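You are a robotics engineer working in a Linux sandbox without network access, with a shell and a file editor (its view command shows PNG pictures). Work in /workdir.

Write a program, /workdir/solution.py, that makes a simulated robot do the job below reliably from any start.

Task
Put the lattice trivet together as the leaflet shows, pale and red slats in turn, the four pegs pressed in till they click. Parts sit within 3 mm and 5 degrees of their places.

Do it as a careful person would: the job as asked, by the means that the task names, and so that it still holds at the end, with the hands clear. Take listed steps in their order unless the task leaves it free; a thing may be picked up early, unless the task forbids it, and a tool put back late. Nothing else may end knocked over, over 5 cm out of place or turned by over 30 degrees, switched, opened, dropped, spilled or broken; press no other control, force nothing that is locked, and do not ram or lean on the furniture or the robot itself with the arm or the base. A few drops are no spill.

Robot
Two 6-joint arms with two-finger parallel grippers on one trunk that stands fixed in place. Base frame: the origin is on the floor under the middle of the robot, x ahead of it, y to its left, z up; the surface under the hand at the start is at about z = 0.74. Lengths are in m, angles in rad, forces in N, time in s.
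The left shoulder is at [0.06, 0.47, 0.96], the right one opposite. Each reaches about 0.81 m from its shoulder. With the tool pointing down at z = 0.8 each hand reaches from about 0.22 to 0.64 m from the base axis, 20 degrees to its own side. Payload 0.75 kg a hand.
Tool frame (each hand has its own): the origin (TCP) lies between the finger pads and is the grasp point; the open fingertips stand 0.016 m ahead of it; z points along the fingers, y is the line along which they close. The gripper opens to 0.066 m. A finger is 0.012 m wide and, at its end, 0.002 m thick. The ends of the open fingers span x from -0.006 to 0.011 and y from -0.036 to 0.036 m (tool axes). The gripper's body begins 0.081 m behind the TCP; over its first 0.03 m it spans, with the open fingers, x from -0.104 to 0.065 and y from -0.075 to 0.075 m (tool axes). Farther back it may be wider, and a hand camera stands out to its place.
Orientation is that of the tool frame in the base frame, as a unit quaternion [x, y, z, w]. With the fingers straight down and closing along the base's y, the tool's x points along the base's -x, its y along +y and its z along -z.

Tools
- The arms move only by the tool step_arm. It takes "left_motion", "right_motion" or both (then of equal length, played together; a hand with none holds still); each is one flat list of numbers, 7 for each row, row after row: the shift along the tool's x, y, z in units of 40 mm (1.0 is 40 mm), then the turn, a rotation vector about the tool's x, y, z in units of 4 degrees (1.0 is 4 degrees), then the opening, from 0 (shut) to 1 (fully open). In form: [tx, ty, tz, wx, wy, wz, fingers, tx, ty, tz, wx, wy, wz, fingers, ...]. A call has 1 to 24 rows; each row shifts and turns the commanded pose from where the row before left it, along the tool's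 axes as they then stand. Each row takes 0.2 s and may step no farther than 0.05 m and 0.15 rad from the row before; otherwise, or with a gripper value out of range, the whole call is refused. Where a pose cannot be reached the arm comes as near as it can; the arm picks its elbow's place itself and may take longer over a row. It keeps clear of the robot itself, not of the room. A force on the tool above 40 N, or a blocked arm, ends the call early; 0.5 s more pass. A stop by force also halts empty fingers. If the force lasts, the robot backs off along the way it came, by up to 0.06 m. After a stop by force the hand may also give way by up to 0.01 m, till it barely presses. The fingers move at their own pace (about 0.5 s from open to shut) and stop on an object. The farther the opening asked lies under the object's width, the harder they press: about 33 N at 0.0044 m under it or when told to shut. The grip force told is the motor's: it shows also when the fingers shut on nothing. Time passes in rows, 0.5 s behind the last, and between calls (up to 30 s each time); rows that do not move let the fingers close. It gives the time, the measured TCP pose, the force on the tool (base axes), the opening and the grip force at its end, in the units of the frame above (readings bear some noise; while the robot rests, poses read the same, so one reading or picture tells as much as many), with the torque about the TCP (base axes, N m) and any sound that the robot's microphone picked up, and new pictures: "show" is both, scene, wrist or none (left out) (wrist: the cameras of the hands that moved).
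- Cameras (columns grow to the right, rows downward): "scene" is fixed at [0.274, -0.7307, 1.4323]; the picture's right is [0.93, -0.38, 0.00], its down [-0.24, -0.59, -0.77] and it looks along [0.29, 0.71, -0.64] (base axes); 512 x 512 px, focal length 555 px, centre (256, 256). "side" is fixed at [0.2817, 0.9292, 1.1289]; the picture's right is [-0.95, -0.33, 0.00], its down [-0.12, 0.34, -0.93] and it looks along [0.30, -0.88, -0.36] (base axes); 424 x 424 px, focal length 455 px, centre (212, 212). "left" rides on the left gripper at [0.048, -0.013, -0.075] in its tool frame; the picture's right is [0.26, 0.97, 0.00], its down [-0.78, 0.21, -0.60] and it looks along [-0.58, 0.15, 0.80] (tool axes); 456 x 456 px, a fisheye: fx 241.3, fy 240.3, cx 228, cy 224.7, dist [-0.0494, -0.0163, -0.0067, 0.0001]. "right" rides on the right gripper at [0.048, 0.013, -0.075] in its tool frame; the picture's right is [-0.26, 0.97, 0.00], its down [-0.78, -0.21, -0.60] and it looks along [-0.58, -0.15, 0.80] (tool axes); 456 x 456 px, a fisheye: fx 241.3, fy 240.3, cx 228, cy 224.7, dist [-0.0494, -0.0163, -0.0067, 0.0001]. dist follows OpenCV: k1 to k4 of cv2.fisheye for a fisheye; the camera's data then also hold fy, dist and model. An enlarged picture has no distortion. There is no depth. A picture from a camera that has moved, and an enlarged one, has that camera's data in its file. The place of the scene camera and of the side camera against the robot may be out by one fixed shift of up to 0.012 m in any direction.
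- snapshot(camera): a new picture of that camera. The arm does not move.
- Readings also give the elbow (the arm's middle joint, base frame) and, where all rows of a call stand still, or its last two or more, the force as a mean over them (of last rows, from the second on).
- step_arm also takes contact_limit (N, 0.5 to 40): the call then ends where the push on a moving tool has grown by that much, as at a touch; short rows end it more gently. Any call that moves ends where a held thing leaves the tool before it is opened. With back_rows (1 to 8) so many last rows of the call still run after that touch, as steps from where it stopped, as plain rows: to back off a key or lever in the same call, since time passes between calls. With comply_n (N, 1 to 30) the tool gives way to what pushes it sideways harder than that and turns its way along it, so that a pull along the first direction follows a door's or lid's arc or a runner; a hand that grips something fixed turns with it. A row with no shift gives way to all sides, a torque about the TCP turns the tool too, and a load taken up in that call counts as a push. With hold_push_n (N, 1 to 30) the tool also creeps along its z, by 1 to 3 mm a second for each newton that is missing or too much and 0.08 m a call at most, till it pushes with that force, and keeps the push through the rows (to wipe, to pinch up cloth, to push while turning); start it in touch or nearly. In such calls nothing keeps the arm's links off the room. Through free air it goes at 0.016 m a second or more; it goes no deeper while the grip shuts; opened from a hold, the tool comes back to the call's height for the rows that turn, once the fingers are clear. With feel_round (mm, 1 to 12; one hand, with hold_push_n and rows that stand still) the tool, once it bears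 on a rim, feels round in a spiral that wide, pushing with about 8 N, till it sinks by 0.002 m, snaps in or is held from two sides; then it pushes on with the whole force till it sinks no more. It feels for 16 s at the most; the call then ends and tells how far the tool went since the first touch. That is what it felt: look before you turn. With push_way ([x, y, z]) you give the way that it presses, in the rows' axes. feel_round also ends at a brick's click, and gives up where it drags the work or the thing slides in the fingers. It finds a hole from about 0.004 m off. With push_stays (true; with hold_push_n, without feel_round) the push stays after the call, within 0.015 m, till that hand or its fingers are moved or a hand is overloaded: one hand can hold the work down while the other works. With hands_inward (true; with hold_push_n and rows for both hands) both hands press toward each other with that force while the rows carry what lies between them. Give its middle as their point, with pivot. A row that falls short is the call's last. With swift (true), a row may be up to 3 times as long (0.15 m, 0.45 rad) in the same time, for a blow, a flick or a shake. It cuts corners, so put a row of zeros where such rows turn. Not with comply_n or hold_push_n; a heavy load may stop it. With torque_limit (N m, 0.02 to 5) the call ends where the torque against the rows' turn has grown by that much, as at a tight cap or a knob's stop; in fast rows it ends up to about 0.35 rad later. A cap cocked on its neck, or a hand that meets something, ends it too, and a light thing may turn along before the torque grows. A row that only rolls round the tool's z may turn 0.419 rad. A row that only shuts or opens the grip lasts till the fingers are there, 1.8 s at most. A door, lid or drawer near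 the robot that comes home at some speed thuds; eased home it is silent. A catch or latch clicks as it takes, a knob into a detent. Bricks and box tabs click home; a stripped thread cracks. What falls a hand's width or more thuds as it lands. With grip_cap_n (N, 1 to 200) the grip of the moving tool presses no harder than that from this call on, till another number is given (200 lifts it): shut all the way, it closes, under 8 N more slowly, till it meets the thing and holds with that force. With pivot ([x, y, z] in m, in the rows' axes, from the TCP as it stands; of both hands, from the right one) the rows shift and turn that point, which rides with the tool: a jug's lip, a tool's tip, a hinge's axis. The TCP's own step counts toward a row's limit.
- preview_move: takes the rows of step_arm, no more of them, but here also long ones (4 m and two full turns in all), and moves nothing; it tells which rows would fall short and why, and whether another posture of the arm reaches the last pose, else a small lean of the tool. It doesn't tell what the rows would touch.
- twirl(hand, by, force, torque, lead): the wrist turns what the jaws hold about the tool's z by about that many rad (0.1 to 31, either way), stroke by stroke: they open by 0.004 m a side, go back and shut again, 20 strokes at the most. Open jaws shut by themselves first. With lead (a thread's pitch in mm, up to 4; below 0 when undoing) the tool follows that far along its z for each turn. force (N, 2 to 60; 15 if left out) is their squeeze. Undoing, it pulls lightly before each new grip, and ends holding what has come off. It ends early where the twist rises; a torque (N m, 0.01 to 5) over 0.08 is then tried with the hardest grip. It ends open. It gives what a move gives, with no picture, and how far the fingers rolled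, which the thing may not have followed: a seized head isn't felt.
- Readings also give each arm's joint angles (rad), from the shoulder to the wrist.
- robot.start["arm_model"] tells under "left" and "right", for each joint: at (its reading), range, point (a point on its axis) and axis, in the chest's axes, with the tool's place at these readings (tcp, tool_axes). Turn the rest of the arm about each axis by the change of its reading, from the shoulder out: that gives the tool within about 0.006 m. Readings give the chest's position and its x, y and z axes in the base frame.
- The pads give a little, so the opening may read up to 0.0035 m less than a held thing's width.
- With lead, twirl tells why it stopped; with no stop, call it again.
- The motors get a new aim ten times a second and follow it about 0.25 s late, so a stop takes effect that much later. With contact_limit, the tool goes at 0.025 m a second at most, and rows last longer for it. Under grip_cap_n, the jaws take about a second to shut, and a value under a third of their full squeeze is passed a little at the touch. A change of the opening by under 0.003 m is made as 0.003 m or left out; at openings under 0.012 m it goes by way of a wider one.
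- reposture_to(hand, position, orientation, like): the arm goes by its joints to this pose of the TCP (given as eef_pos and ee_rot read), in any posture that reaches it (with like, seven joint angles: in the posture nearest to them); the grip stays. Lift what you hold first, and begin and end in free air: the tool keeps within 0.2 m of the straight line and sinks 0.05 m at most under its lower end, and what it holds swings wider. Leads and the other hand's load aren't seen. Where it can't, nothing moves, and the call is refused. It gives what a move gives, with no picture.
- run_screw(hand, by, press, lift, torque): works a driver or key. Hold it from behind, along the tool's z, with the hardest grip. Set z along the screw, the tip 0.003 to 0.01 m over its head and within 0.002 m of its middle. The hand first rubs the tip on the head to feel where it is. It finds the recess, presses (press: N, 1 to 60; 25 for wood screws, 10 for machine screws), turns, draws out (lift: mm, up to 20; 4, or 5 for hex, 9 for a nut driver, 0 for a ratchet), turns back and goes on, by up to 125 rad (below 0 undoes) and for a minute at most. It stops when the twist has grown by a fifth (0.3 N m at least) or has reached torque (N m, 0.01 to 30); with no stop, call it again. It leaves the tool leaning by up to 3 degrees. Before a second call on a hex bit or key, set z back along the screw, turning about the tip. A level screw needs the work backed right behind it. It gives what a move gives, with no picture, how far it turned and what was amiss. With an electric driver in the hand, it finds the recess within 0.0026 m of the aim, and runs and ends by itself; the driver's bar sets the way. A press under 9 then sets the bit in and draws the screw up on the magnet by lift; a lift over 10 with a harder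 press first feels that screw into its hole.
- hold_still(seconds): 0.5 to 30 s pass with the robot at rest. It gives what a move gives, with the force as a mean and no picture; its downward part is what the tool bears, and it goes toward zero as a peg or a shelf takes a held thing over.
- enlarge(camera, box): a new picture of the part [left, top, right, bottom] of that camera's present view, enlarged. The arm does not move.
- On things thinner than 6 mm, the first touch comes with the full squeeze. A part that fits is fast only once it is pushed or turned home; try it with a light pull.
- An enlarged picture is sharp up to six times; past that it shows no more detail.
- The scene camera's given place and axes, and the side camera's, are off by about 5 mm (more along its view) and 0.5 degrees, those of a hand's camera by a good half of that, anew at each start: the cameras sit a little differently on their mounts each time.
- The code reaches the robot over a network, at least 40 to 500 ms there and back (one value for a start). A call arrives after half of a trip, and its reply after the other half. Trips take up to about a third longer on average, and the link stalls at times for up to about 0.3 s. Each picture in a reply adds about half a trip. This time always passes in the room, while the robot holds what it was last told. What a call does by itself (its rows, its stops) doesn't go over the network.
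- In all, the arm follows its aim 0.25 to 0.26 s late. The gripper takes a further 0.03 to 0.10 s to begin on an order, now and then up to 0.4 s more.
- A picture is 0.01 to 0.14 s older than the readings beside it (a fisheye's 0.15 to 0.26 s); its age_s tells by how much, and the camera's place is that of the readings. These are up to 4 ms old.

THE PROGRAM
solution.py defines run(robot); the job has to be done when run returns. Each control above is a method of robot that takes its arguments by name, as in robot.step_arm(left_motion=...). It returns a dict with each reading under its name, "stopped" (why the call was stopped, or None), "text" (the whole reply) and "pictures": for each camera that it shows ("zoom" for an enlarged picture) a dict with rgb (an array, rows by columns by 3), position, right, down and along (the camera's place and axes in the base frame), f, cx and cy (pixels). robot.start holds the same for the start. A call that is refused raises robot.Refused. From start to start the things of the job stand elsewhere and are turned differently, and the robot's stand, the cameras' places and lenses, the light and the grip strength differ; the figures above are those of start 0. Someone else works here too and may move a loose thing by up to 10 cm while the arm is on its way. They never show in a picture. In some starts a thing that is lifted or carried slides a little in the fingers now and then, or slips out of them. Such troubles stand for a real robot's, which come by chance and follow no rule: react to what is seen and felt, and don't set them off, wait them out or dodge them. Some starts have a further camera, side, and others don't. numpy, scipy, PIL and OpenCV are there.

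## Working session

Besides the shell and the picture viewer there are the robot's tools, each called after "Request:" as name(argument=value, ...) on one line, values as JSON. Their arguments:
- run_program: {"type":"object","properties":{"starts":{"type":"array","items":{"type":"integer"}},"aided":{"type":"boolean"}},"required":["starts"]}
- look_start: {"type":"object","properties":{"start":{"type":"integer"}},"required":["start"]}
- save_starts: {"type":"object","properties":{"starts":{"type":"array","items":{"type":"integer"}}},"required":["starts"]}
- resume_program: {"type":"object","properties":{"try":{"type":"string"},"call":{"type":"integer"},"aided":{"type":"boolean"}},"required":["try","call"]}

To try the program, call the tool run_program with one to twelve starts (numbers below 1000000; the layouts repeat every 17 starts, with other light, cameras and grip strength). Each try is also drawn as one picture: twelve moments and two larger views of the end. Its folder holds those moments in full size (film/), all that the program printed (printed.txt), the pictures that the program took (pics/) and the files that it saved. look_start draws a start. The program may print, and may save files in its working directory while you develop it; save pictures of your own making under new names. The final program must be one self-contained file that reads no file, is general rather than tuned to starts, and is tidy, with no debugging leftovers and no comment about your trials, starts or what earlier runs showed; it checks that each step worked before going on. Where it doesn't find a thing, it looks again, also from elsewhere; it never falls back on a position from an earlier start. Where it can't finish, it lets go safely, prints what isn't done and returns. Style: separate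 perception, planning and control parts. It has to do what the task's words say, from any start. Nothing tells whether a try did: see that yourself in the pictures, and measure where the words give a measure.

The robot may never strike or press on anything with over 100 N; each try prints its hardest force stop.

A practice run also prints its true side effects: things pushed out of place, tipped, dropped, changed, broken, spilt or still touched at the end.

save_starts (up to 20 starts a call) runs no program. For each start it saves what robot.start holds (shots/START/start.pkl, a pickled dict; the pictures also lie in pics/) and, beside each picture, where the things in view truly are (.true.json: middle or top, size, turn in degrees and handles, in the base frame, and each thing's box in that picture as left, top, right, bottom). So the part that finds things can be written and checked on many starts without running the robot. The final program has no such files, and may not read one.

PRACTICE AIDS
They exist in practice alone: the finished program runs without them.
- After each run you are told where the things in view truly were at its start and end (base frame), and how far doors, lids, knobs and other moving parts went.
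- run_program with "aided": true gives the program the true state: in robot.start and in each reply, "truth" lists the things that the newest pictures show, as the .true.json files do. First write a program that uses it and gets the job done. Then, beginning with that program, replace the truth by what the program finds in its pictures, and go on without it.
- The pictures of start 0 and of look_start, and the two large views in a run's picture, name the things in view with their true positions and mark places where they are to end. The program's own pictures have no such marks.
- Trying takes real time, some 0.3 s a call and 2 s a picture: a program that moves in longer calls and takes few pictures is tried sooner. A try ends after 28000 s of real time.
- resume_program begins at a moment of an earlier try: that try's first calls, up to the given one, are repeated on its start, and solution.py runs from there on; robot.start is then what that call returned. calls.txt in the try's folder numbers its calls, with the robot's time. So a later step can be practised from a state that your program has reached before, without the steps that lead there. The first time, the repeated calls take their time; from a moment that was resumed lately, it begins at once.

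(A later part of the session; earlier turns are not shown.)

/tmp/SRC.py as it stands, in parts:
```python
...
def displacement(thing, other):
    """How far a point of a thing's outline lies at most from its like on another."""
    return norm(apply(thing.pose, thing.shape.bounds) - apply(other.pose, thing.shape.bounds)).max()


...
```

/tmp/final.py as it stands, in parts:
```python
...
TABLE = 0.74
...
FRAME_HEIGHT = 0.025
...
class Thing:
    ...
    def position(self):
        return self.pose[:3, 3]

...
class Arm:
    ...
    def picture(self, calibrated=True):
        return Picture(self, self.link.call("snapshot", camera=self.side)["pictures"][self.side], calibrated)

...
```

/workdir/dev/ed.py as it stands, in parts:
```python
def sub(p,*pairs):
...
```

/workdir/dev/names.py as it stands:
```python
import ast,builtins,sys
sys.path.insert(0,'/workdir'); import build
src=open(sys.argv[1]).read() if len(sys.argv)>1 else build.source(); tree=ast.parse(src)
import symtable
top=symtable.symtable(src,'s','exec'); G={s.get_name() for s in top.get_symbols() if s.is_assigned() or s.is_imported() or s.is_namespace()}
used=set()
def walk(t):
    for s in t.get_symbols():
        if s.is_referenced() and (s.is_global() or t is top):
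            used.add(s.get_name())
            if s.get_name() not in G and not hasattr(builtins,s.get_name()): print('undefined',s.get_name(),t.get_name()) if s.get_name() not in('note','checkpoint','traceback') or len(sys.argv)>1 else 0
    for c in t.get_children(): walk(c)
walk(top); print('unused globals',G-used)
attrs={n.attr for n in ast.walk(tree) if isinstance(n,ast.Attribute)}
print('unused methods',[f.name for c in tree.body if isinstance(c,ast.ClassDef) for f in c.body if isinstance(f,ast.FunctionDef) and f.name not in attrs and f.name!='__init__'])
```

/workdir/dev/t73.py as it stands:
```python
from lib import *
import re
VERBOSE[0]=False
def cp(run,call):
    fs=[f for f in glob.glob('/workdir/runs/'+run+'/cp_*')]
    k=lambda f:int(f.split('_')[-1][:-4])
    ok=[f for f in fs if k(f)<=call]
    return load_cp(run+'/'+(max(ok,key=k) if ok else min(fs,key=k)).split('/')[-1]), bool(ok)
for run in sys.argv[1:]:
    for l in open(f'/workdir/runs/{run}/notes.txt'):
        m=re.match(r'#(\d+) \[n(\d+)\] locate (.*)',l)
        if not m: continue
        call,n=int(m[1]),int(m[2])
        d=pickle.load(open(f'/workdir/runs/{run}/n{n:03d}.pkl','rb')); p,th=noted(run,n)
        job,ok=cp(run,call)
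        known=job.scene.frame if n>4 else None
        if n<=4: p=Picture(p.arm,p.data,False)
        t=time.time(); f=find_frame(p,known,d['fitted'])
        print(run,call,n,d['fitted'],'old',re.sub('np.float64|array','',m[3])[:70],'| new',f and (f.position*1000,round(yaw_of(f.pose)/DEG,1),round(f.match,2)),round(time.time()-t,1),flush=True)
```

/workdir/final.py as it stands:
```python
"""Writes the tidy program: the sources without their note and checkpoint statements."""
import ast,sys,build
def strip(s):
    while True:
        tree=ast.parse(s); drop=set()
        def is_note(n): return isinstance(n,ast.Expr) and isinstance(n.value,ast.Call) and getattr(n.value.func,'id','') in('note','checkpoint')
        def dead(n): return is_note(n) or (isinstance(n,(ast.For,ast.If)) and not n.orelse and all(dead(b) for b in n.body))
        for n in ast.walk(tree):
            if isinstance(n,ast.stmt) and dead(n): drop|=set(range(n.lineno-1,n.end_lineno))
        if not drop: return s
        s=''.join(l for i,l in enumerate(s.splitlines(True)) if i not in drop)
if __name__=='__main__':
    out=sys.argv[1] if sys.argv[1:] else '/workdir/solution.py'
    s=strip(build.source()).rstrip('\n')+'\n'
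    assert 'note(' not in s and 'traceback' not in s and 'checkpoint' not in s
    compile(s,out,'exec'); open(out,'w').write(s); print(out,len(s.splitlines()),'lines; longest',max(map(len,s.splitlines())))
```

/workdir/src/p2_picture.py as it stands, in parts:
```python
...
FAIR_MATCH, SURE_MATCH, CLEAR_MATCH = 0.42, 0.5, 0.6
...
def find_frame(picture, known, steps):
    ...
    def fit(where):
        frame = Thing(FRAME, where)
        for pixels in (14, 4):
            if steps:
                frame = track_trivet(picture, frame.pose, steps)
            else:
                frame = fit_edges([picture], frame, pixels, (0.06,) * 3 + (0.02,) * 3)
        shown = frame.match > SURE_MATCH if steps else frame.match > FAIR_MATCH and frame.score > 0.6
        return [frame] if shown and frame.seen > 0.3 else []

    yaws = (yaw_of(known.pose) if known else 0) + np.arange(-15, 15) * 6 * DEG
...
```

View /workdir/pics/m.png

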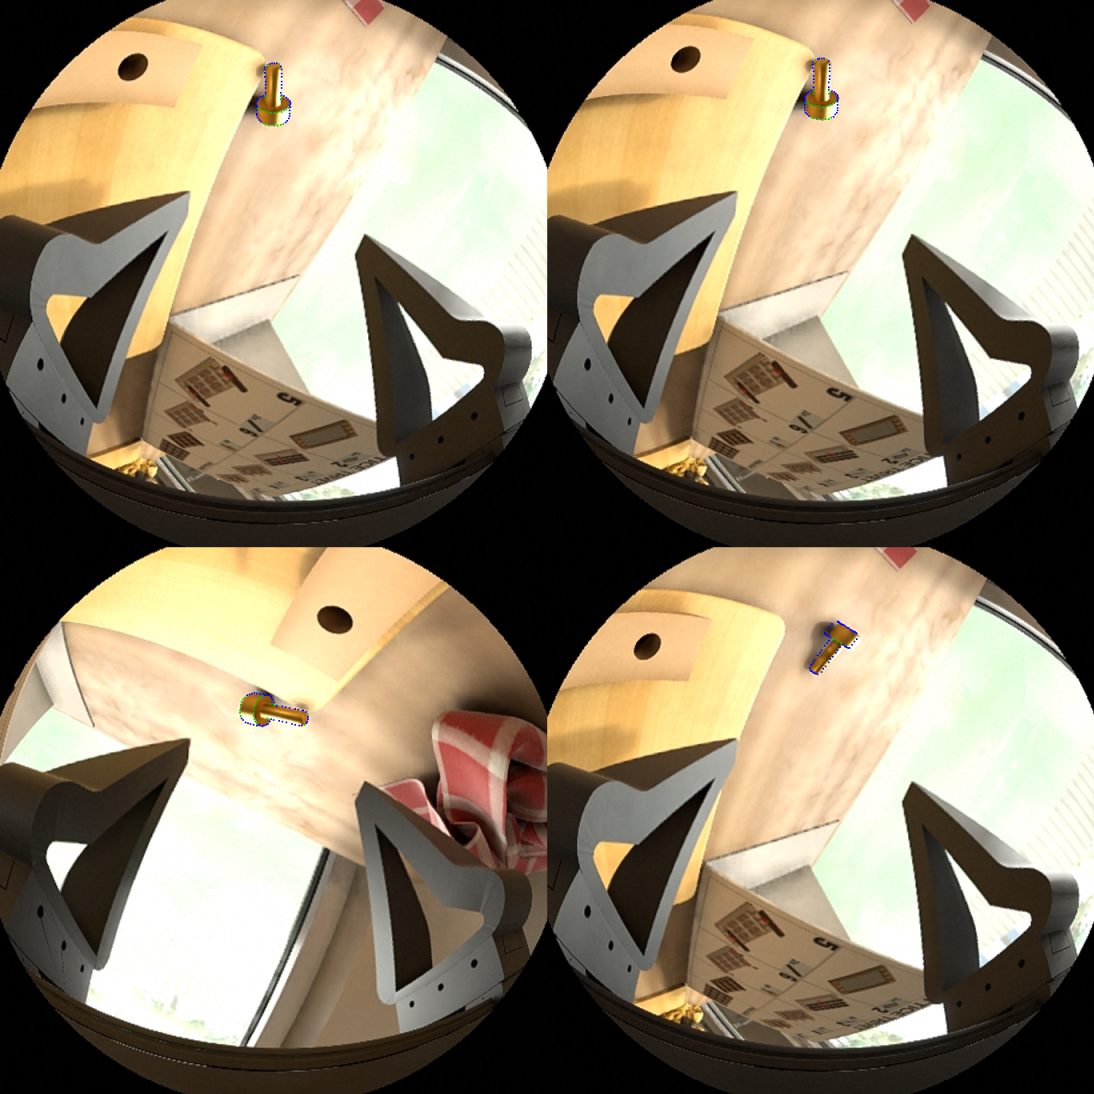

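```bash
cd /workdir; cat src/p2_picture.py | sed -n 1,330p
```

```text
# =============================================================================
# Perception: pictures
# =============================================================================

def camera_pose(data):
    axes = np.array([data["right"], data["down"], data["along"]]).T
    return pose(Rotation.from_matrix(axes).as_matrix(), data["position"])


class Lens:
    """Maps between points in a camera's frame and its pixels."""

    def __init__(self, data):
        self.size = data["rgb"].shape[0]
        self.focal = np.array([data["f"], data.get("fy", data["f"])])
        self.centre = np.array([data["cx"], data["cy"]])
        self.distortion = np.r_[1, data["dist"]] if data.get("model") == "fisheye" else None

    def project(self, points):
        if self.distortion is None:
            scale = 1 / np.maximum(points[..., 2], 1e-4)
        else:
            radius = norm(points[..., :2]) + 1e-12
            angle = np.minimum(np.arctan2(radius, points[..., 2]), 1.3)
            scale = angle * np.polyval(self.distortion[::-1], angle ** 2) / radius
        return points[..., :2] * scale[..., None] * self.focal + self.centre

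    def open_pixels(self, mount, gap, margin):
        """The pixels that show more than the fingers and the rim of the lens."""
        mask = np.zeros((self.size, self.size), np.uint8)
        if self.distortion is None:
            mask[:] = 1
        else:
            cv2.circle(mask, tuple(int(c) for c in self.centre), int(0.97 * self.focal[0]), 1, -1)
            mask[int(self.centre[1] + 0.7 * self.focal[1]):] = 0
        heights = np.sort(np.r_[FINGER[:, 0], -0.005, -0.06])
        corners = apply(inverse(mount), finger_corners(gap, heights).reshape(-1, 3)).reshape(2, -1, 4, 3)
        for finger in corners:
            for a, b in zip(finger, finger[1:]):
                ends = np.vstack([a, b])
                pixels = self.project((ends[:, None] + ends[None]).reshape(-1, 3) / 2)
                cv2.fillConvexPoly(mask, cv2.convexHull(np.clip(pixels, -5000, 5000).astype(np.int32)), 0)
        mask[[0, -1]] = mask[:, [0, -1]] = 0
        return cv2.distanceTransform(mask, cv2.DIST_L2, 3) > margin


def sample(image, pixels, interpolation=cv2.INTER_LINEAR):
    """An image's values at pixel positions; zero outside of it."""
    count, width = pixels.size // 2, 256
    places = np.resize(np.float32(pixels - 0.5), (count // width + 1, width, 2))
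    return cv2.remap(image, places, None, interpolation).reshape(-1, *image.shape[2:])[:count].reshape(
        pixels.shape[:-1] + image.shape[2:])


# How much a pixel looks like each material, as weights of its log red, green and blue.
CUES = {
    "grey": (-1.0, 0.0, 1.0),
    "dark": (0.8, -1.9, 0.75),
    "red": (1.0, -1.6, 0.5),
    "pale": (-1.7, 1.0, 0.95),
    "brass": (0.2, 0.9, -1.15),
    "wood": (-0.3, 1.3, -1.0),
}


def cue_of(colours, material):
    return colours @ np.float32(CUES[material])


class Picture:
    """A hand camera's picture. Its pose follows the arm's latest calibration."""

    def __init__(self, arm, data, calibrated=True):
        self.arm, self.joints, self.lens = arm, arm.joints, Lens(data)
        self.data, self.rgb, self.offset = data, data["rgb"], pose()
        self.light = cv2.GaussianBlur((self.rgb.astype(np.float32) / 255) ** 2.2, (0, 0), 0.7)
        self.log = np.log(cv2.GaussianBlur(self.rgb.astype(np.float32), (0, 0), 0.7) + 12)
        margin = self.lens.focal[0] * (0.017 if calibrated else 0.06)
        self.usable = self.lens.open_pixels(arm.mount, arm.gap, margin).astype(np.uint8)

    @property
    def pose(self):
        return self.offset @ self.arm.kinematics.tool(self.joints) @ self.arm.mount

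    def align(self, seen, where):
        """Corrects the picture's pose so that a thing seen in it lies at a given pose."""
        self.offset = where @ inverse(seen.pose) @ self.offset

    def edginess(self):
        """How strong an edge runs near each pixel, for eight directions of its normal."""
        down, right = np.gradient(self.log, axis=(0, 1))
        maps = []
        for angle in np.arange(8) * np.pi / 8:
            slope = norm(right * np.float32(np.cos(angle)) + down * np.float32(np.sin(angle))) * self.usable
            slope = cv2.dilate(slope / (slope + 0.08), np.ones((3, 3)))
            maps.append(cv2.GaussianBlur(slope, (0, 0), 1) - 0.5 * cv2.GaussianBlur(slope, (0, 0), 6))
        return np.array(maps, np.float16)

    def cue(self, material, pixels):
        return cue_of(sample(self.log, pixels), material)

    def pixels(self, points):
        return self.lens.project(apply(inverse(self.pose), points))

    def shows(self, points, around=()):
        """Which points lie in the picture, and not behind these things."""
        seen, eye = sample(self.usable, self.pixels(points), cv2.INTER_NEAREST) > 0, self.pose[None, :3, 3]
        for thing in around:
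            back, grown = inverse(thing.pose), thing.shape.boxes + np.array([[-4e-4], [4e-4]])
            seen &= first_hit(apply(back, eye)[0], apply(back, points), grown) > 1
        return seen


# =============================================================================
# Perception: fitting a shape's edges
# =============================================================================

class EdgeSamples:
    """The edges of a shape that a picture should show, and where it does show them."""

    def __init__(self, picture, shape, where, around):
        self.picture, self.shape, self.material = picture, shape, shape.material
        self.to_camera = inverse(picture.pose) @ where
        self.eye = eye = inverse(self.to_camera)[:3, 3]
        edges = shape.edges_from(eye)
        facing = [((eye - edges[:, :3]) * edges[:, i:i + 3]).sum(1) >= 0 for i in (6, 9)]
        edges = edges[np.where(edges[:, 12] > 0, facing[0] | facing[1], facing[0] & facing[1])]
        edges = edges[first_hit(eye, edges[:, :3], shape.boxes + np.array([[3e-4], [-3e-4]])) > 1]
        self.whole_length = edges[:, 13].sum()
        seen = picture.shows(apply(where, edges[:, :3]), around)
        self.points, tangents, self.lengths = edges[seen, :3], edges[seen, 3:6], edges[seen, 13]
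        self.spans = self.project(self.points[:, None] + np.outer(self.lengths, (-0.9, 0.9))[..., None] * tangents[:, None])
        across = np.cross(tangents, unit(eye - self.points))
        self.lengths = self.lengths * norm(across)
        self.across = across = unit(across)
        self.pixels = self.project(self.points)
        along = unit(self.project(self.points + 1e-4 * tangents) - self.pixels)
        moved = (self.project(self.points + 1e-4 * across) - self.pixels) / 1e-4
        normals = moved - along * (moved * along).sum(1)[:, None]
        self.normals, self.scales = unit(normals), norm(normals)
        self.jacobian = np.c_[np.cross(self.points, across), across] * self.scales[:, None]
        sides = [shape.covers(eye, self.points + way * 8e-4 * across) for way in (1, -1)]
        self.polarity = sides[0].astype(int) - sides[1]

    def project(self, points):
        return self.picture.lens.project(apply(self.to_camera, points))

    def slope(self, lines):
        light = sample(self.picture.light, lines)
        return 0.4 * norm(np.gradient(light, axis=1) / (light.mean(1, keepdims=True) + 0.01))

    def search(self, width, by_material):
        """Offset and strength of the picture's edge near each sample."""
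        step = max(0.5, width / 5)
        offsets = np.arange(-int(3 * width / step) - 3, int(3 * width / step) + 4) * step
        lines = self.pixels[:, None] + offsets[None, :, None] * self.normals[:, None]
        if by_material:
            slope = np.gradient(self.picture.cue(self.material, lines), axis=1)
            slope = np.maximum(slope * self.polarity[:, None], 0)
        else:
            slope = self.slope(lines)
        slope = slope / step * sample(self.picture.usable, lines, cv2.INTER_NEAREST)
        weights = (slope * np.exp(-0.25 * (offsets / width) ** 2)) ** 4
        return (weights @ offsets) / (weights.sum(1) + 1e-30), weights.max(1) ** 0.25

    def contrast(self):
        """How much more the shape's side of each sample looks like its material."""
        steps = np.array([-2.2, 2.2])[None, :, None] * self.normals[:, None]
        cue = self.picture.cue(self.material, self.pixels[:, None] + steps)
        return (cue[:, 1] - cue[:, 0]) * self.polarity

    def purity(self):
        """How free the shape's side of each sample is of edges that aren't the shape's own."""
        inside = self.points[:, None] + np.outer(self.polarity, np.linspace(0, 0.009, 28))[..., None] * self.across[:, None]
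        covered = self.shape.covers(self.eye, inside.reshape(-1, 3)).reshape(inside.shape[:2])
        slope, weights = self.foreign_slope(inside)
        return 1 / (1 + ((slope * covered * (weights > 0)).max(1) / 0.06) ** 4 * (self.shape is not PEG))

    def foreign_slope(self, lines):
        """The picture's slope along lines on the shape, and its pixels per point away from the shape's own edges."""
        foreign, pixels = self.picture.usable.copy(), self.project(lines)
        cv2.polylines(foreign, np.round(self.spans - 0.5).astype(np.int32), False, 0, 5)
        steps = np.maximum(norm(np.gradient(pixels, axis=1)), 0.3)
        return self.slope(pixels) / steps, steps * sample(foreign, pixels, cv2.INTER_NEAREST)

    def directions(self):
        """Which of eight directions each sample's normal has, and weights that favour the rare ones."""
        directions = np.round(np.arctan2(*self.normals.T[::-1]) * 8 / np.pi).astype(int) % 8
        return directions, np.bincount(directions)[directions] ** -0.5


def agreement(edges, poses):
    """Where edge samples show at each of many poses near their own, and how strong an edge runs there."""
    picture, some = edges.picture, np.s_[::1 + len(edges.points) // 200]
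    pixels = picture.lens.project(apply(inverse(picture.pose) @ poses, edges.points[some]))
    columns, rows = np.moveaxis(np.clip(pixels, 0, picture.lens.size - 1).astype(int), -1, 0)
    return pixels, np.float32(picture.edginess[edges.directions()[0][some], rows, columns]), some


def likely_poses(picture, guess, poses, count, around=()):
    """Those of many poses near a guess whose edges agree best with a picture, and differ."""
    edges = EdgeSamples(picture, guess.shape, guess.pose, around)
    pixels, strengths, some = agreement(edges, poses)
    scores, chosen = strengths @ edges.directions()[1][some], []
    while len(chosen) < count and len(edges.points):
        best = np.argmax(scores)
        chosen.append(poses[best])
        scores[norm(pixels - pixels[best]).max(1) < 5] = -np.inf
    return chosen


def best_pose(pictures, guess, poses, around=()):
    """The one of many poses near a guess at which the most edge shows in all pictures, and how much."""
    scores = np.zeros(len(poses))
    for picture in pictures:
        edges = EdgeSamples(picture, guess.shape, guess.pose, around)
        _, strengths, some = agreement(edges, poses)
        scores += (strengths - 0.1) @ edges.lengths[some] * some.step
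    return scores.max(), poses[np.argmax(scores)]


def widths_from(pixels):
    """Ever narrower search widths for a first guess that may be this far off."""
    return list(np.geomspace(max(pixels, 2), 1.7, int(4 * np.log(max(pixels, 2) / 1.7)) + 2)) + [1.4, 1.2, 1.2]


def fit_edges(pictures, guess, pixels, spread, around=(), axes=np.eye(3), by_material=True):
    """Fits a thing to pictures; spread is the guess's doubt in turn and shift along axes."""
    shape, where = guess.shape, guess.pose
    into_axes = np.kron(np.eye(2), axes.T @ where[:3, :3]) / np.asarray(spread)[:, None]
    prior = into_axes.T @ into_axes
    for width in widths_from(pixels):
        information, pull = prior.copy(), prior @ twist_of(inverse(where) @ guess.pose)
        found = []
        for picture in pictures:
            edges = EdgeSamples(picture, shape, where, around)
            if len(edges.points) > 5:
                offsets, strengths = edges.search(width, by_material and width > 1.5)
                found.append((edges, offsets, np.minimum(strengths / 0.05, 1)))
        if not found:
            return Thing(shape, guess.pose, 0)
        jacobian = np.vstack([edges.jacobian for edges, _, _ in found])
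        offsets, strengths = [np.concatenate([item[i] for item in found]) for i in (1, 2)]
        step = np.zeros(6)
        for robustness in (1.5, 0.6, 0.35):
            misses = offsets - jacobian @ step
            weighted = jacobian.T * strengths / (1 + (misses / (robustness * width)) ** 2) / (0.8 * width) ** 2
            step = np.linalg.solve(information + weighted @ jacobian, pull + weighted @ offsets)
        where = where @ nudge(step)
    matches = strengths * np.exp(-(misses / 0.8) ** 2)
    lengths = np.concatenate([edges.lengths for edges, _, _ in found])
    outline = np.concatenate([edges.polarity != 0 for edges, _, _ in found]) * lengths
    contrast = np.concatenate([np.clip(edges.contrast() / 0.12, 0, 1) for edges, _, _ in found])
    thing = Thing(shape, where, outline @ (np.sqrt(matches) * contrast) / (outline.sum() + 1e-9))
    thing.evidence = lengths @ (matches - 0.35)
    weights = np.concatenate([edges.directions()[1] for edges, _, _ in found])
    thing.match = weights @ (matches * np.concatenate([edges.purity() for edges, _, _ in found])) / weights.sum()
    thing.seen = max(edges.lengths.sum() / edges.whole_length for edges, _, _ in found)
    thing.information = weighted @ jacobian
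    return thing


# =============================================================================
# Perception: finding things on the table
# =============================================================================

FAIR_MATCH, SURE_MATCH, CLEAR_MATCH = 0.42, 0.5, 0.6
LEVEL_SPREAD = (1e-4, 1e-4, 0.02, 0.004, 0.004, 1e-5)
MAP_CORNER, MAP_CELL, MAP_SHAPE = np.array([0.10, -0.70]), 0.002, (400, 700)


def map_points(heights):
    points = np.empty(MAP_SHAPE + (3,), np.float32)
    rows, columns = np.indices(MAP_SHAPE, sparse=True)
    points[..., 0], points[..., 1] = MAP_CORNER[0] + rows * MAP_CELL, MAP_CORNER[1] + columns * MAP_CELL
    points[..., 2] = heights
    return points


def from_above(pictures, heights):
    """The pictures' log colours at these heights over the map, less their median, and where they hold."""
    points = map_points(heights)
    total, count = np.zeros(MAP_SHAPE + (3,), np.float32), np.zeros(MAP_SHAPE, np.float32)
    for picture in pictures:
        steepness = unit(np.float32(picture.pose[:3, 3]) - points)[..., 2]
        cells = np.nonzero(steepness > 0.45)
        pixels = picture.pixels(points[cells])
        weights = sample(picture.usable, pixels, cv2.INTER_NEAREST) * (steepness[cells] - 0.45) ** 2
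        if weights.any():
            colours = sample(picture.log, pixels)
            total[cells] += (colours - np.median(colours[weights > 0][::9], 0)) * weights[:, None]
            count[cells] += weights
    return total / (count[..., None] + 1e-9), np.float32(count > 0.005)


def stencil(rectangles, border, yaw, reach):
    """Kernels for an outline of rectangles (middle x, half length, half width): its rim, and its border on each side."""
    rows, columns = (np.indices((2 * reach + 1,) * 2) - reach) * MAP_CELL
    local = np.dstack([rows, columns]) @ turn(yaw * Z)[:2, :2]
    inside = np.array([np.subtract(halves, np.abs(local - (x, 0))) for x, *halves in rectangles])
    core, whole, grown = [np.clip((inside + more * border) / MAP_CELL + 0.5, 0, 1).prod(-1).max(0) for more in (-2, 0, 1)]
    kernels = [whole - core, (grown - whole) * (local[..., 1] > 0), (grown - whole) * (local[..., 1] < 0)]
    return [np.float32(kernel / kernel.sum()) for kernel in kernels]


def peaks(scores, least, count, apart):
    """The cells of the best scores that lie apart from each other."""
    best = (scores > least) & (scores == cv2.dilate(scores, np.ones((2 * int(apart / MAP_CELL) + 1,) * 2)))
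    return sorted(map(tuple, np.argwhere(best)), key=lambda cell: -scores[cell])[:count]


def find_outline(cue, holds, outlines, border, yaws, least, count, apart):
    """Places (x, y, yaw) where one of some outlines, each made of rectangles, stands out from its border on the map."""
    reach = int(max(np.hypot(abs(x) + a + border, b + border) for x, a, b in np.vstack(outlines)) / MAP_CELL) + 1
    rows, columns = np.nonzero(holds)
    if not len(rows):
        return []
    window = np.s_[rows.min():rows.max() + 1, columns.min():columns.max() + 1]
    layers = np.dstack([cue * holds, holds])[window]
    scores, headings = np.zeros((2,) + layers.shape[:2], np.float32)
    for rectangles, yaw in itertools.product(outlines, yaws):
        totals = np.array([cv2.filter2D(layers, -1, kernel, borderType=cv2.BORDER_CONSTANT)
                           for kernel in stencil(rectangles, border, yaw, reach)])
        (rim, left, right), shares = totals[..., 0] / np.maximum(totals[..., 1], 0.05), totals[..., 1]
        beside = (left * shares[1] + right * shares[2]) / np.maximum(shares[1] + shares[2], 0.05)
        uneven = 0.4 * np.abs(left - right) * np.minimum(shares[1], shares[2])
        score = (rim - beside - uneven) * np.clip(1.4 * np.minimum(shares[0], shares[1:].mean(0)) - 0.3, 0, 1)
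        headings[score > scores], scores = yaw, np.maximum(scores, score)
    corner = MAP_CORNER + np.array([rows.min(), columns.min()]) * MAP_CELL
```

```bash
cd /workdir; cat > dev/e47.py <<'E'
from ed import sub
sub('src/p2_picture.py',
('''        return [frame] if shown and frame.seen > 0.3 else []
''','''        on_table = picture.arm.table_colour is None or abs(frame.position[2] - TABLE - FRAME_HEIGHT) < 0.01
        return [frame] if shown and on_table and frame.seen > 0.3 else []
'''))
E
cd dev && python3 e47.py; cd ..; sed -n 330,500p src/p2_picture.py; python3 final.py /tmp/f.py && python3 dev/names.py /tmp/f.py; awk 'length>128' /tmp/f.py; python3 build.py dev/harness.py; python3 -c "import solution"
```

```text
    corner = MAP_CORNER + np.array([rows.min(), columns.min()]) * MAP_CELL
    return [(*(corner + np.array(cell) * MAP_CELL), headings[cell]) for cell in peaks(scores, least, count, apart)]


def find_frame(picture, known, steps):
    """The frame with the parts of these steps, anywhere in one picture and the way round that it was known; or None."""
    def fit(where):
        frame = Thing(FRAME, where)
        for pixels in (14, 4):
            if steps:
                frame = track_trivet(picture, frame.pose, steps)
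            else:
                frame = fit_edges([picture], frame, pixels, (0.06,) * 3 + (0.02,) * 3)
        shown = frame.match > SURE_MATCH if steps else frame.match > FAIR_MATCH and frame.score > 0.6
        on_table = picture.arm.table_colour is None or abs(frame.position[2] - TABLE - FRAME_HEIGHT) < 0.01
        return [frame] if shown and on_table and frame.seen > 0.3 else []

    yaws = (yaw_of(known.pose) if known else 0) + np.arange(-15, 15) * 6 * DEG
    colours, holds = from_above([picture], TABLE + 0.012)
    places = find_outline(cue_of(colours, "grey"), holds, [[(0, *FRAME.INNER)]], 0.016, yaws, 0.03, 3, 0.04)
    stripes = [(STEPS[step][1][0, 3], *RED_SLAT.size[1::-1] / 2) for step in steps if STEPS[step][0] is RED_SLAT]
    if stripes:
        colours, holds = from_above([picture], TABLE + 0.032)
        places = find_outline(cue_of(colours, "red"), holds, [stripes], 0.012, yaws, 0.03, 3, 0.02) + places
    guesses, found = [flat_pose(x, y, TABLE + FRAME_HEIGHT, yaw) for x, y, yaw in places], []
    for where in [known.pose] + guesses if steps else guesses + [known.pose] if known else guesses:
        found += fit(where)
        if found and found[-1].match > CLEAR_MATCH + 0.04:
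            return found[-1]
    if found and steps:
        best = max(found, key=lambda frame: frame.evidence)
        found += [frame for row in SLAT_ROWS[[0, 1, 3, 4]] for frame in fit(best.pose @ shift(row * X))]
    return max(found, key=lambda frame: frame.evidence, default=None)


def plainness(pictures, part, around):
    """How free a bar's faces are of edges that cross them, as notches do where the part's pose has none."""
    shape, crossed, total = part.shape, 0, 1e-9
    (half, side, top), shares = shape.bounds[1], np.linspace(-0.6, 0.6, 4)
    ring = [(0, way * side, share * top) for way in (-1, 1) for share in shares]
    ring += [(0, share * side, way * top) for way in (-1, 1) for share in shares]
    lines = np.array(ring)[:, None] + np.outer(np.arange(2 * MM - half, half - 2 * MM, MM), X)
    points = lines.reshape(-1, 3)
    for picture in pictures * (shape is not PEG):
        edges = EdgeSamples(picture, shape, part.pose, around)
        seen = np.abs(first_hit(edges.eye, points, shape.boxes) - 1) < 1e-3
        seen[seen] = picture.shows(apply(part.pose, points[seen]), around)
        slope, weights = edges.foreign_slope(lines)
        weights = weights * seen.reshape(weights.shape)
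        crossed, total = crossed + (weights * slope ** 4 / (slope ** 4 + 0.07 ** 4)).sum(), total + weights.sum()
    return np.exp(-3 * max(crossed / total - 0.02, 0))


def fit_resting(picture, guess, around):
    """Fits a thing that is taken to rest as the guess does; a fit close by is preferred."""
    tilt = 0.04 if guess.shape is PEG else 0.01
    fits = [fit_edges([picture], guess, pixels, (tilt, tilt, 0.15, reach, reach, 0.0015), around)
            for pixels, reach in ((4, 0.003), (8, 0.006), (20, 0.015))]
    for part in fits:
        part.score *= plainness([picture], part, around)
    return max(fits, key=lambda part: merit(part) * part.seen * (1 - 10 * norm(part.position - guess.position)))


@functools.lru_cache(None)
def end_bar_slips():
    """How an end bar may have left its place on the frame: slightly, swung about either hole, or far."""
    near = combinations(*[np.arange(-5, 6) * 0.0015] * 2, 0, np.arange(-7, 8) * 0.012)
    far = combinations(np.arange(-25, 26) * 0.003, np.arange(-9, 10) * 0.0025, 0, np.arange(-9, 10) * 0.025)
    swings = [shift(x * X) @ spin(Z, np.arange(-100, 101) * 0.006) @ shift(-x * X) for x in (-HOLE_Y, HOLE_Y)]
    return flat_pose(*near), np.vstack(swings), flat_pose(*far)


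def fit_seated(pictures, shape, place, around):
    """Fits a part that should lie in a place, but may stand proud of it; an end bar may have slid."""
    def fit(start):
        return fit_edges(pictures, Thing(shape, start), 4, (0.02,) * 3 + (0.003,) * 3, around, by_material=False)

    pitch = 0.009 / shape.size[0] * (shape is not PEG)
    fits = [fit(place @ shift(rise * Z) @ spin(Y, way * pitch))
            for rise, way in ((0, 0), (0.0045, 1), (0.0045, -1), (0.009, 0))]
    for slips, picture in itertools.product(end_bar_slips() if shape is END_BAR else (), pictures[-2:]):
        if max(seen.match for seen in fits) < CLEAR_MATCH or len(slips) < 2000:
            fits += map(fit, likely_poses(picture, Thing(shape, place), place @ slips, 2, around))
    return max(fits, key=lambda seen: seen.match + 0.05 * (seen is fits[0]))


def is_seated(part, place, pegs):
    """Whether a part is seen to lie in a place. Its pegs draw an end bar in, so it may lie aside, or swung about one."""
    if len(pegs) == 1:
        pivot = shift(pegs[0].position)
        place = pivot @ spin(Z, yaw_of(inverse(place) @ part.pose)) @ inverse(pivot) @ place
    leeway = np.array([0.008, 0.008, 0.0045]) if part.shape is END_BAR else 0.0045
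    return part.match > FAIR_MATCH and norm((part.points - apply(place, part.shape.points)) / leeway).max() < 1


HELD_SPREAD = (0.015, 0.1, 0.015, 0.004, 0.0005, 0.003)


def fit_held(pictures, guess, around=()):
    """Fits a thing that lies flat between the pads of the first picture's hand, and may have slid."""
    tool, grid = pictures[0].arm.tool, np.arange(-5, 6) * 0.0016
    x, z, pitch = combinations(grid, grid[1:-1], np.arange(-14, 15) * (0.06 if guess.shape is PEG else 0.016))
    pad = tool @ shift(FINGERTIP - 0.006 * Z)
    poses = pad @ flat_pose(x, 0, z, 0) @ spin(Y, pitch) @ inverse(pad) @ guess.pose
    fits = [fit_edges(pictures, Thing(guess.shape, where), 2.5, HELD_SPREAD, around, tool[:3, :3], False)
            for where in [guess.pose] + likely_poses(pictures[-1], guess, poses, 4, around)]
    return max(fits, key=lambda fit: fit.match + 0.05 * (fit is fits[0]))


def fit_held_closely(close_up, guesses):
    """Refines guesses of a held thing in an enlarged picture."""
    axes = close_up.arm.tool[:3, :3]
    fits = [fit_edges([close_up], guess, pixels, HELD_SPREAD, (), axes, False) for guess in guesses for pixels in (4, 9)]
    return max(fits, key=lambda fit: fit.match)


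def is_made_out(held):
    """Whether the fit of a held part is good enough to go by."""
    return held.match > (SURE_MATCH if held.shape is PEG else 0.4)


def find_hole(picture, guess, around):
    """Where an end bar's hole shows in the plane of the bar's top: a rim of steep shading in a plain face."""
    offsets = np.stack(combinations(*[np.arange(-100, 101) * 0.2 * MM] * 2, [0]), 1)
    points, distances = guess + offsets.reshape(201, 201, 3), norm(offsets).reshape(201, 201)
    shown = np.float32(picture.shows(guess + offsets, around).reshape(201, 201))
    slope = np.hypot(*np.gradient(cv2.GaussianBlur(sample(picture.log, picture.pixels(points)).mean(2), (0, 0), 1)))
    steep = slope ** 2 / (slope ** 2 + max(0.018, 2 * np.median(slope)) ** 2)
    rings = [np.float32(np.abs(distances[60:-60, 60:-60] - HOLE_RIM - more * MM) < 0.75 * MM) for more in (-0.45, 1.05)]
    rim, face = [cv2.filter2D(steep * shown, -1, ring) / np.maximum(cv2.filter2D(shown, -1, ring), 0.6 * ring.sum())
                 for ring in rings]
    scores = (rim - face) * (distances < 0.012)
    note('hole', scores.max(), offsets[np.argmax(scores)] * 1000)
    return guess + offsets[np.argmax(scores)] if scores.max() > 0.22 else None


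def find_peg_over_hole(close_ups, peg, hole, hand):
    """The pose of a held peg against a hole, from enlarged pictures that show both; or None."""
    views, weight, pull = {}, 0.02 * np.eye(3), np.zeros(3)
    for picture in close_ups:
        sight = hole - picture.pose[:3, 3]
        pixels = picture.lens.focal[0] / norm(sight) * MM
        fits = [fit_edges([picture], peg, doubt * pixels, (0.03,) * 3 + (0.002,) * 3, [hand], by_material=doubt > 2)
                for doubt in (1.5, 4)]
        seen = max(fits, key=lambda fit: fit.match)
        found = find_hole(picture, hole, [seen, hand])
        note('over', picture.arm.side, [round(float(f.match), 2) for f in fits], seen.seen, (tip_of(seen.pose) - tip_of(peg.pose)) * 1000, picture=picture, things=[seen])
        if found is not None and seen.match > 0.4:
            across = np.eye(3) - np.outer(unit(sight), unit(sight))
            weight, pull = weight + across, pull + across @ (tip_of(seen.pose) - tip_of(peg.pose) + hole - found)
            views[picture] = tip_of(seen.pose)
    if not views:
        return None
    guess = Thing(PEG, shift(np.linalg.solve(weight, pull)) @ peg.pose)
    for picture, tip in views.items():
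        picture.offset = shift(tip_of(guess.pose) - tip)
    return fit_edges(views, guess, 4, (0.03,) * 3 + (0.001,) * 3, [hand], by_material=False).pose


def track_trivet(picture, where, steps, around=()):
    """Fits the frame, with the parts of these steps in it, near where it was."""
    guess, grid = Thing(assembly(tuple(sorted(steps))), where), np.arange(-6, 7) * 0.002
    x, y, yaw = combinations(grid, grid, np.arange(-4, 5) * 0.014)
    spread = (0.004, 0.004, 0.02, 0.003, 0.003, 0.0015)
    fits = [fit_edges([picture], Thing(guess.shape, start), 3, spread, around, by_material=False)
            for start in likely_poses(picture, guess, where @ flat_pose(x, y, 0, yaw), 2, around)]
    return max(fits, key=lambda fit: fit.match, default=guess)


/tmp/f.py 2995 lines; longest 128
unused globals {'run'}
unused methods []
```

```bash
cd /workdir; cat > dev/e48.py <<'E'
from ed import sub
sub('src/p2_picture.py',
('''        shown = frame.match > SURE_MATCH if steps else frame.match > FAIR_MATCH and frame.score > 0.6
''','''        borne_out = frame.match > SURE_MATCH or displacement(frame, known) < 0.01 if steps else frame.score > 0.6
'''),
('[frame] if shown and on_table and','[frame] if frame.match > FAIR_MATCH and borne_out and on_table and'))
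E
cd dev && python3 e48.py; cd ..; python3 final.py /tmp/f.py && python3 dev/names.py /tmp/f.py; python3 build.py dev/harness.py; python3 -c "import solution"; cd dev; timeout 40 python3 t73.py 045_start44
```

```text
/tmp/f.py 2995 lines; longest 128
unused globals {'run'}
unused methods []
045_start44 6 1 [] old (([500.8, -23.8, 777. ]), (17.239301869010895), (0.8125692359053074)) | new (array([500.78, -23.76, 776.97]), np.float64(17.2), np.float64(0.81)) 1.0
045_start44 76 14 [] old (([498. ,   5.8, 764.8]), (17.93380375388403), (0.8235028887679223)) | new (array([498.02,   5.78, 764.83]), np.float64(17.9), np.float64(0.82)) 1.1
045_start44 91 16 [] old (([381.9, -13.9, 765.5]), (-14.007439536368341), (0.7834847524779166)) | new (array([381.94, -13.9 , 765.46]), np.float64(-14.0), np.float64(0.78)) 1.1
045_start44 861 198 [0, 1, 2, 3, 4, 5, 6, 7, 8, 10, 11] old (([377.8, -15.8, 763. ]), (-15.338616829143366), (0.6835263916303905)) | new (array([377.56, -15.96, 762.35]), np.float64(-15.4), np.float64(0.69)) 3.4
045_start44 914 215 [0, 1, 2, 3, 4, 5, 6, 7, 8, 10, 11] old (([379.4, -15.2, 764.4]), (-14.874673488569119), (0.7378719599126785)) | new (array([379.31, -15.14, 764.33]), np.float64(-14.9), np.float64(0.74)) 3.3
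045_start44 967 232 [0, 1, 2, 3, 4, 5, 6, 7, 8, 10, 11] old None | new (array([379.67, -15.49, 764.71]), np.float64(-14.9), np.float64(0.65)) 3.1
045_start44 967 233 [0, 1, 2, 3, 4, 5, 6, 7, 8, 10, 11] old (([379. , -15.6, 764.9]), (-14.807444764003371), (0.7209248157584048)) | new (array([378.95, -15.56, 764.86]), np.float64(-14.8), np.float64(0.72)) 3.4
045_start44 1020 250 [0, 1, 2, 3, 4, 5, 6, 7, 8, 10, 11] old (([379.5, -15.9, 764.8]), (-15.113327815141774), (0.5750400662935746)) | new (array([379.51, -15.93, 765.03]), np.float64(-15.1), np.float64(0.59)) 21.7
```

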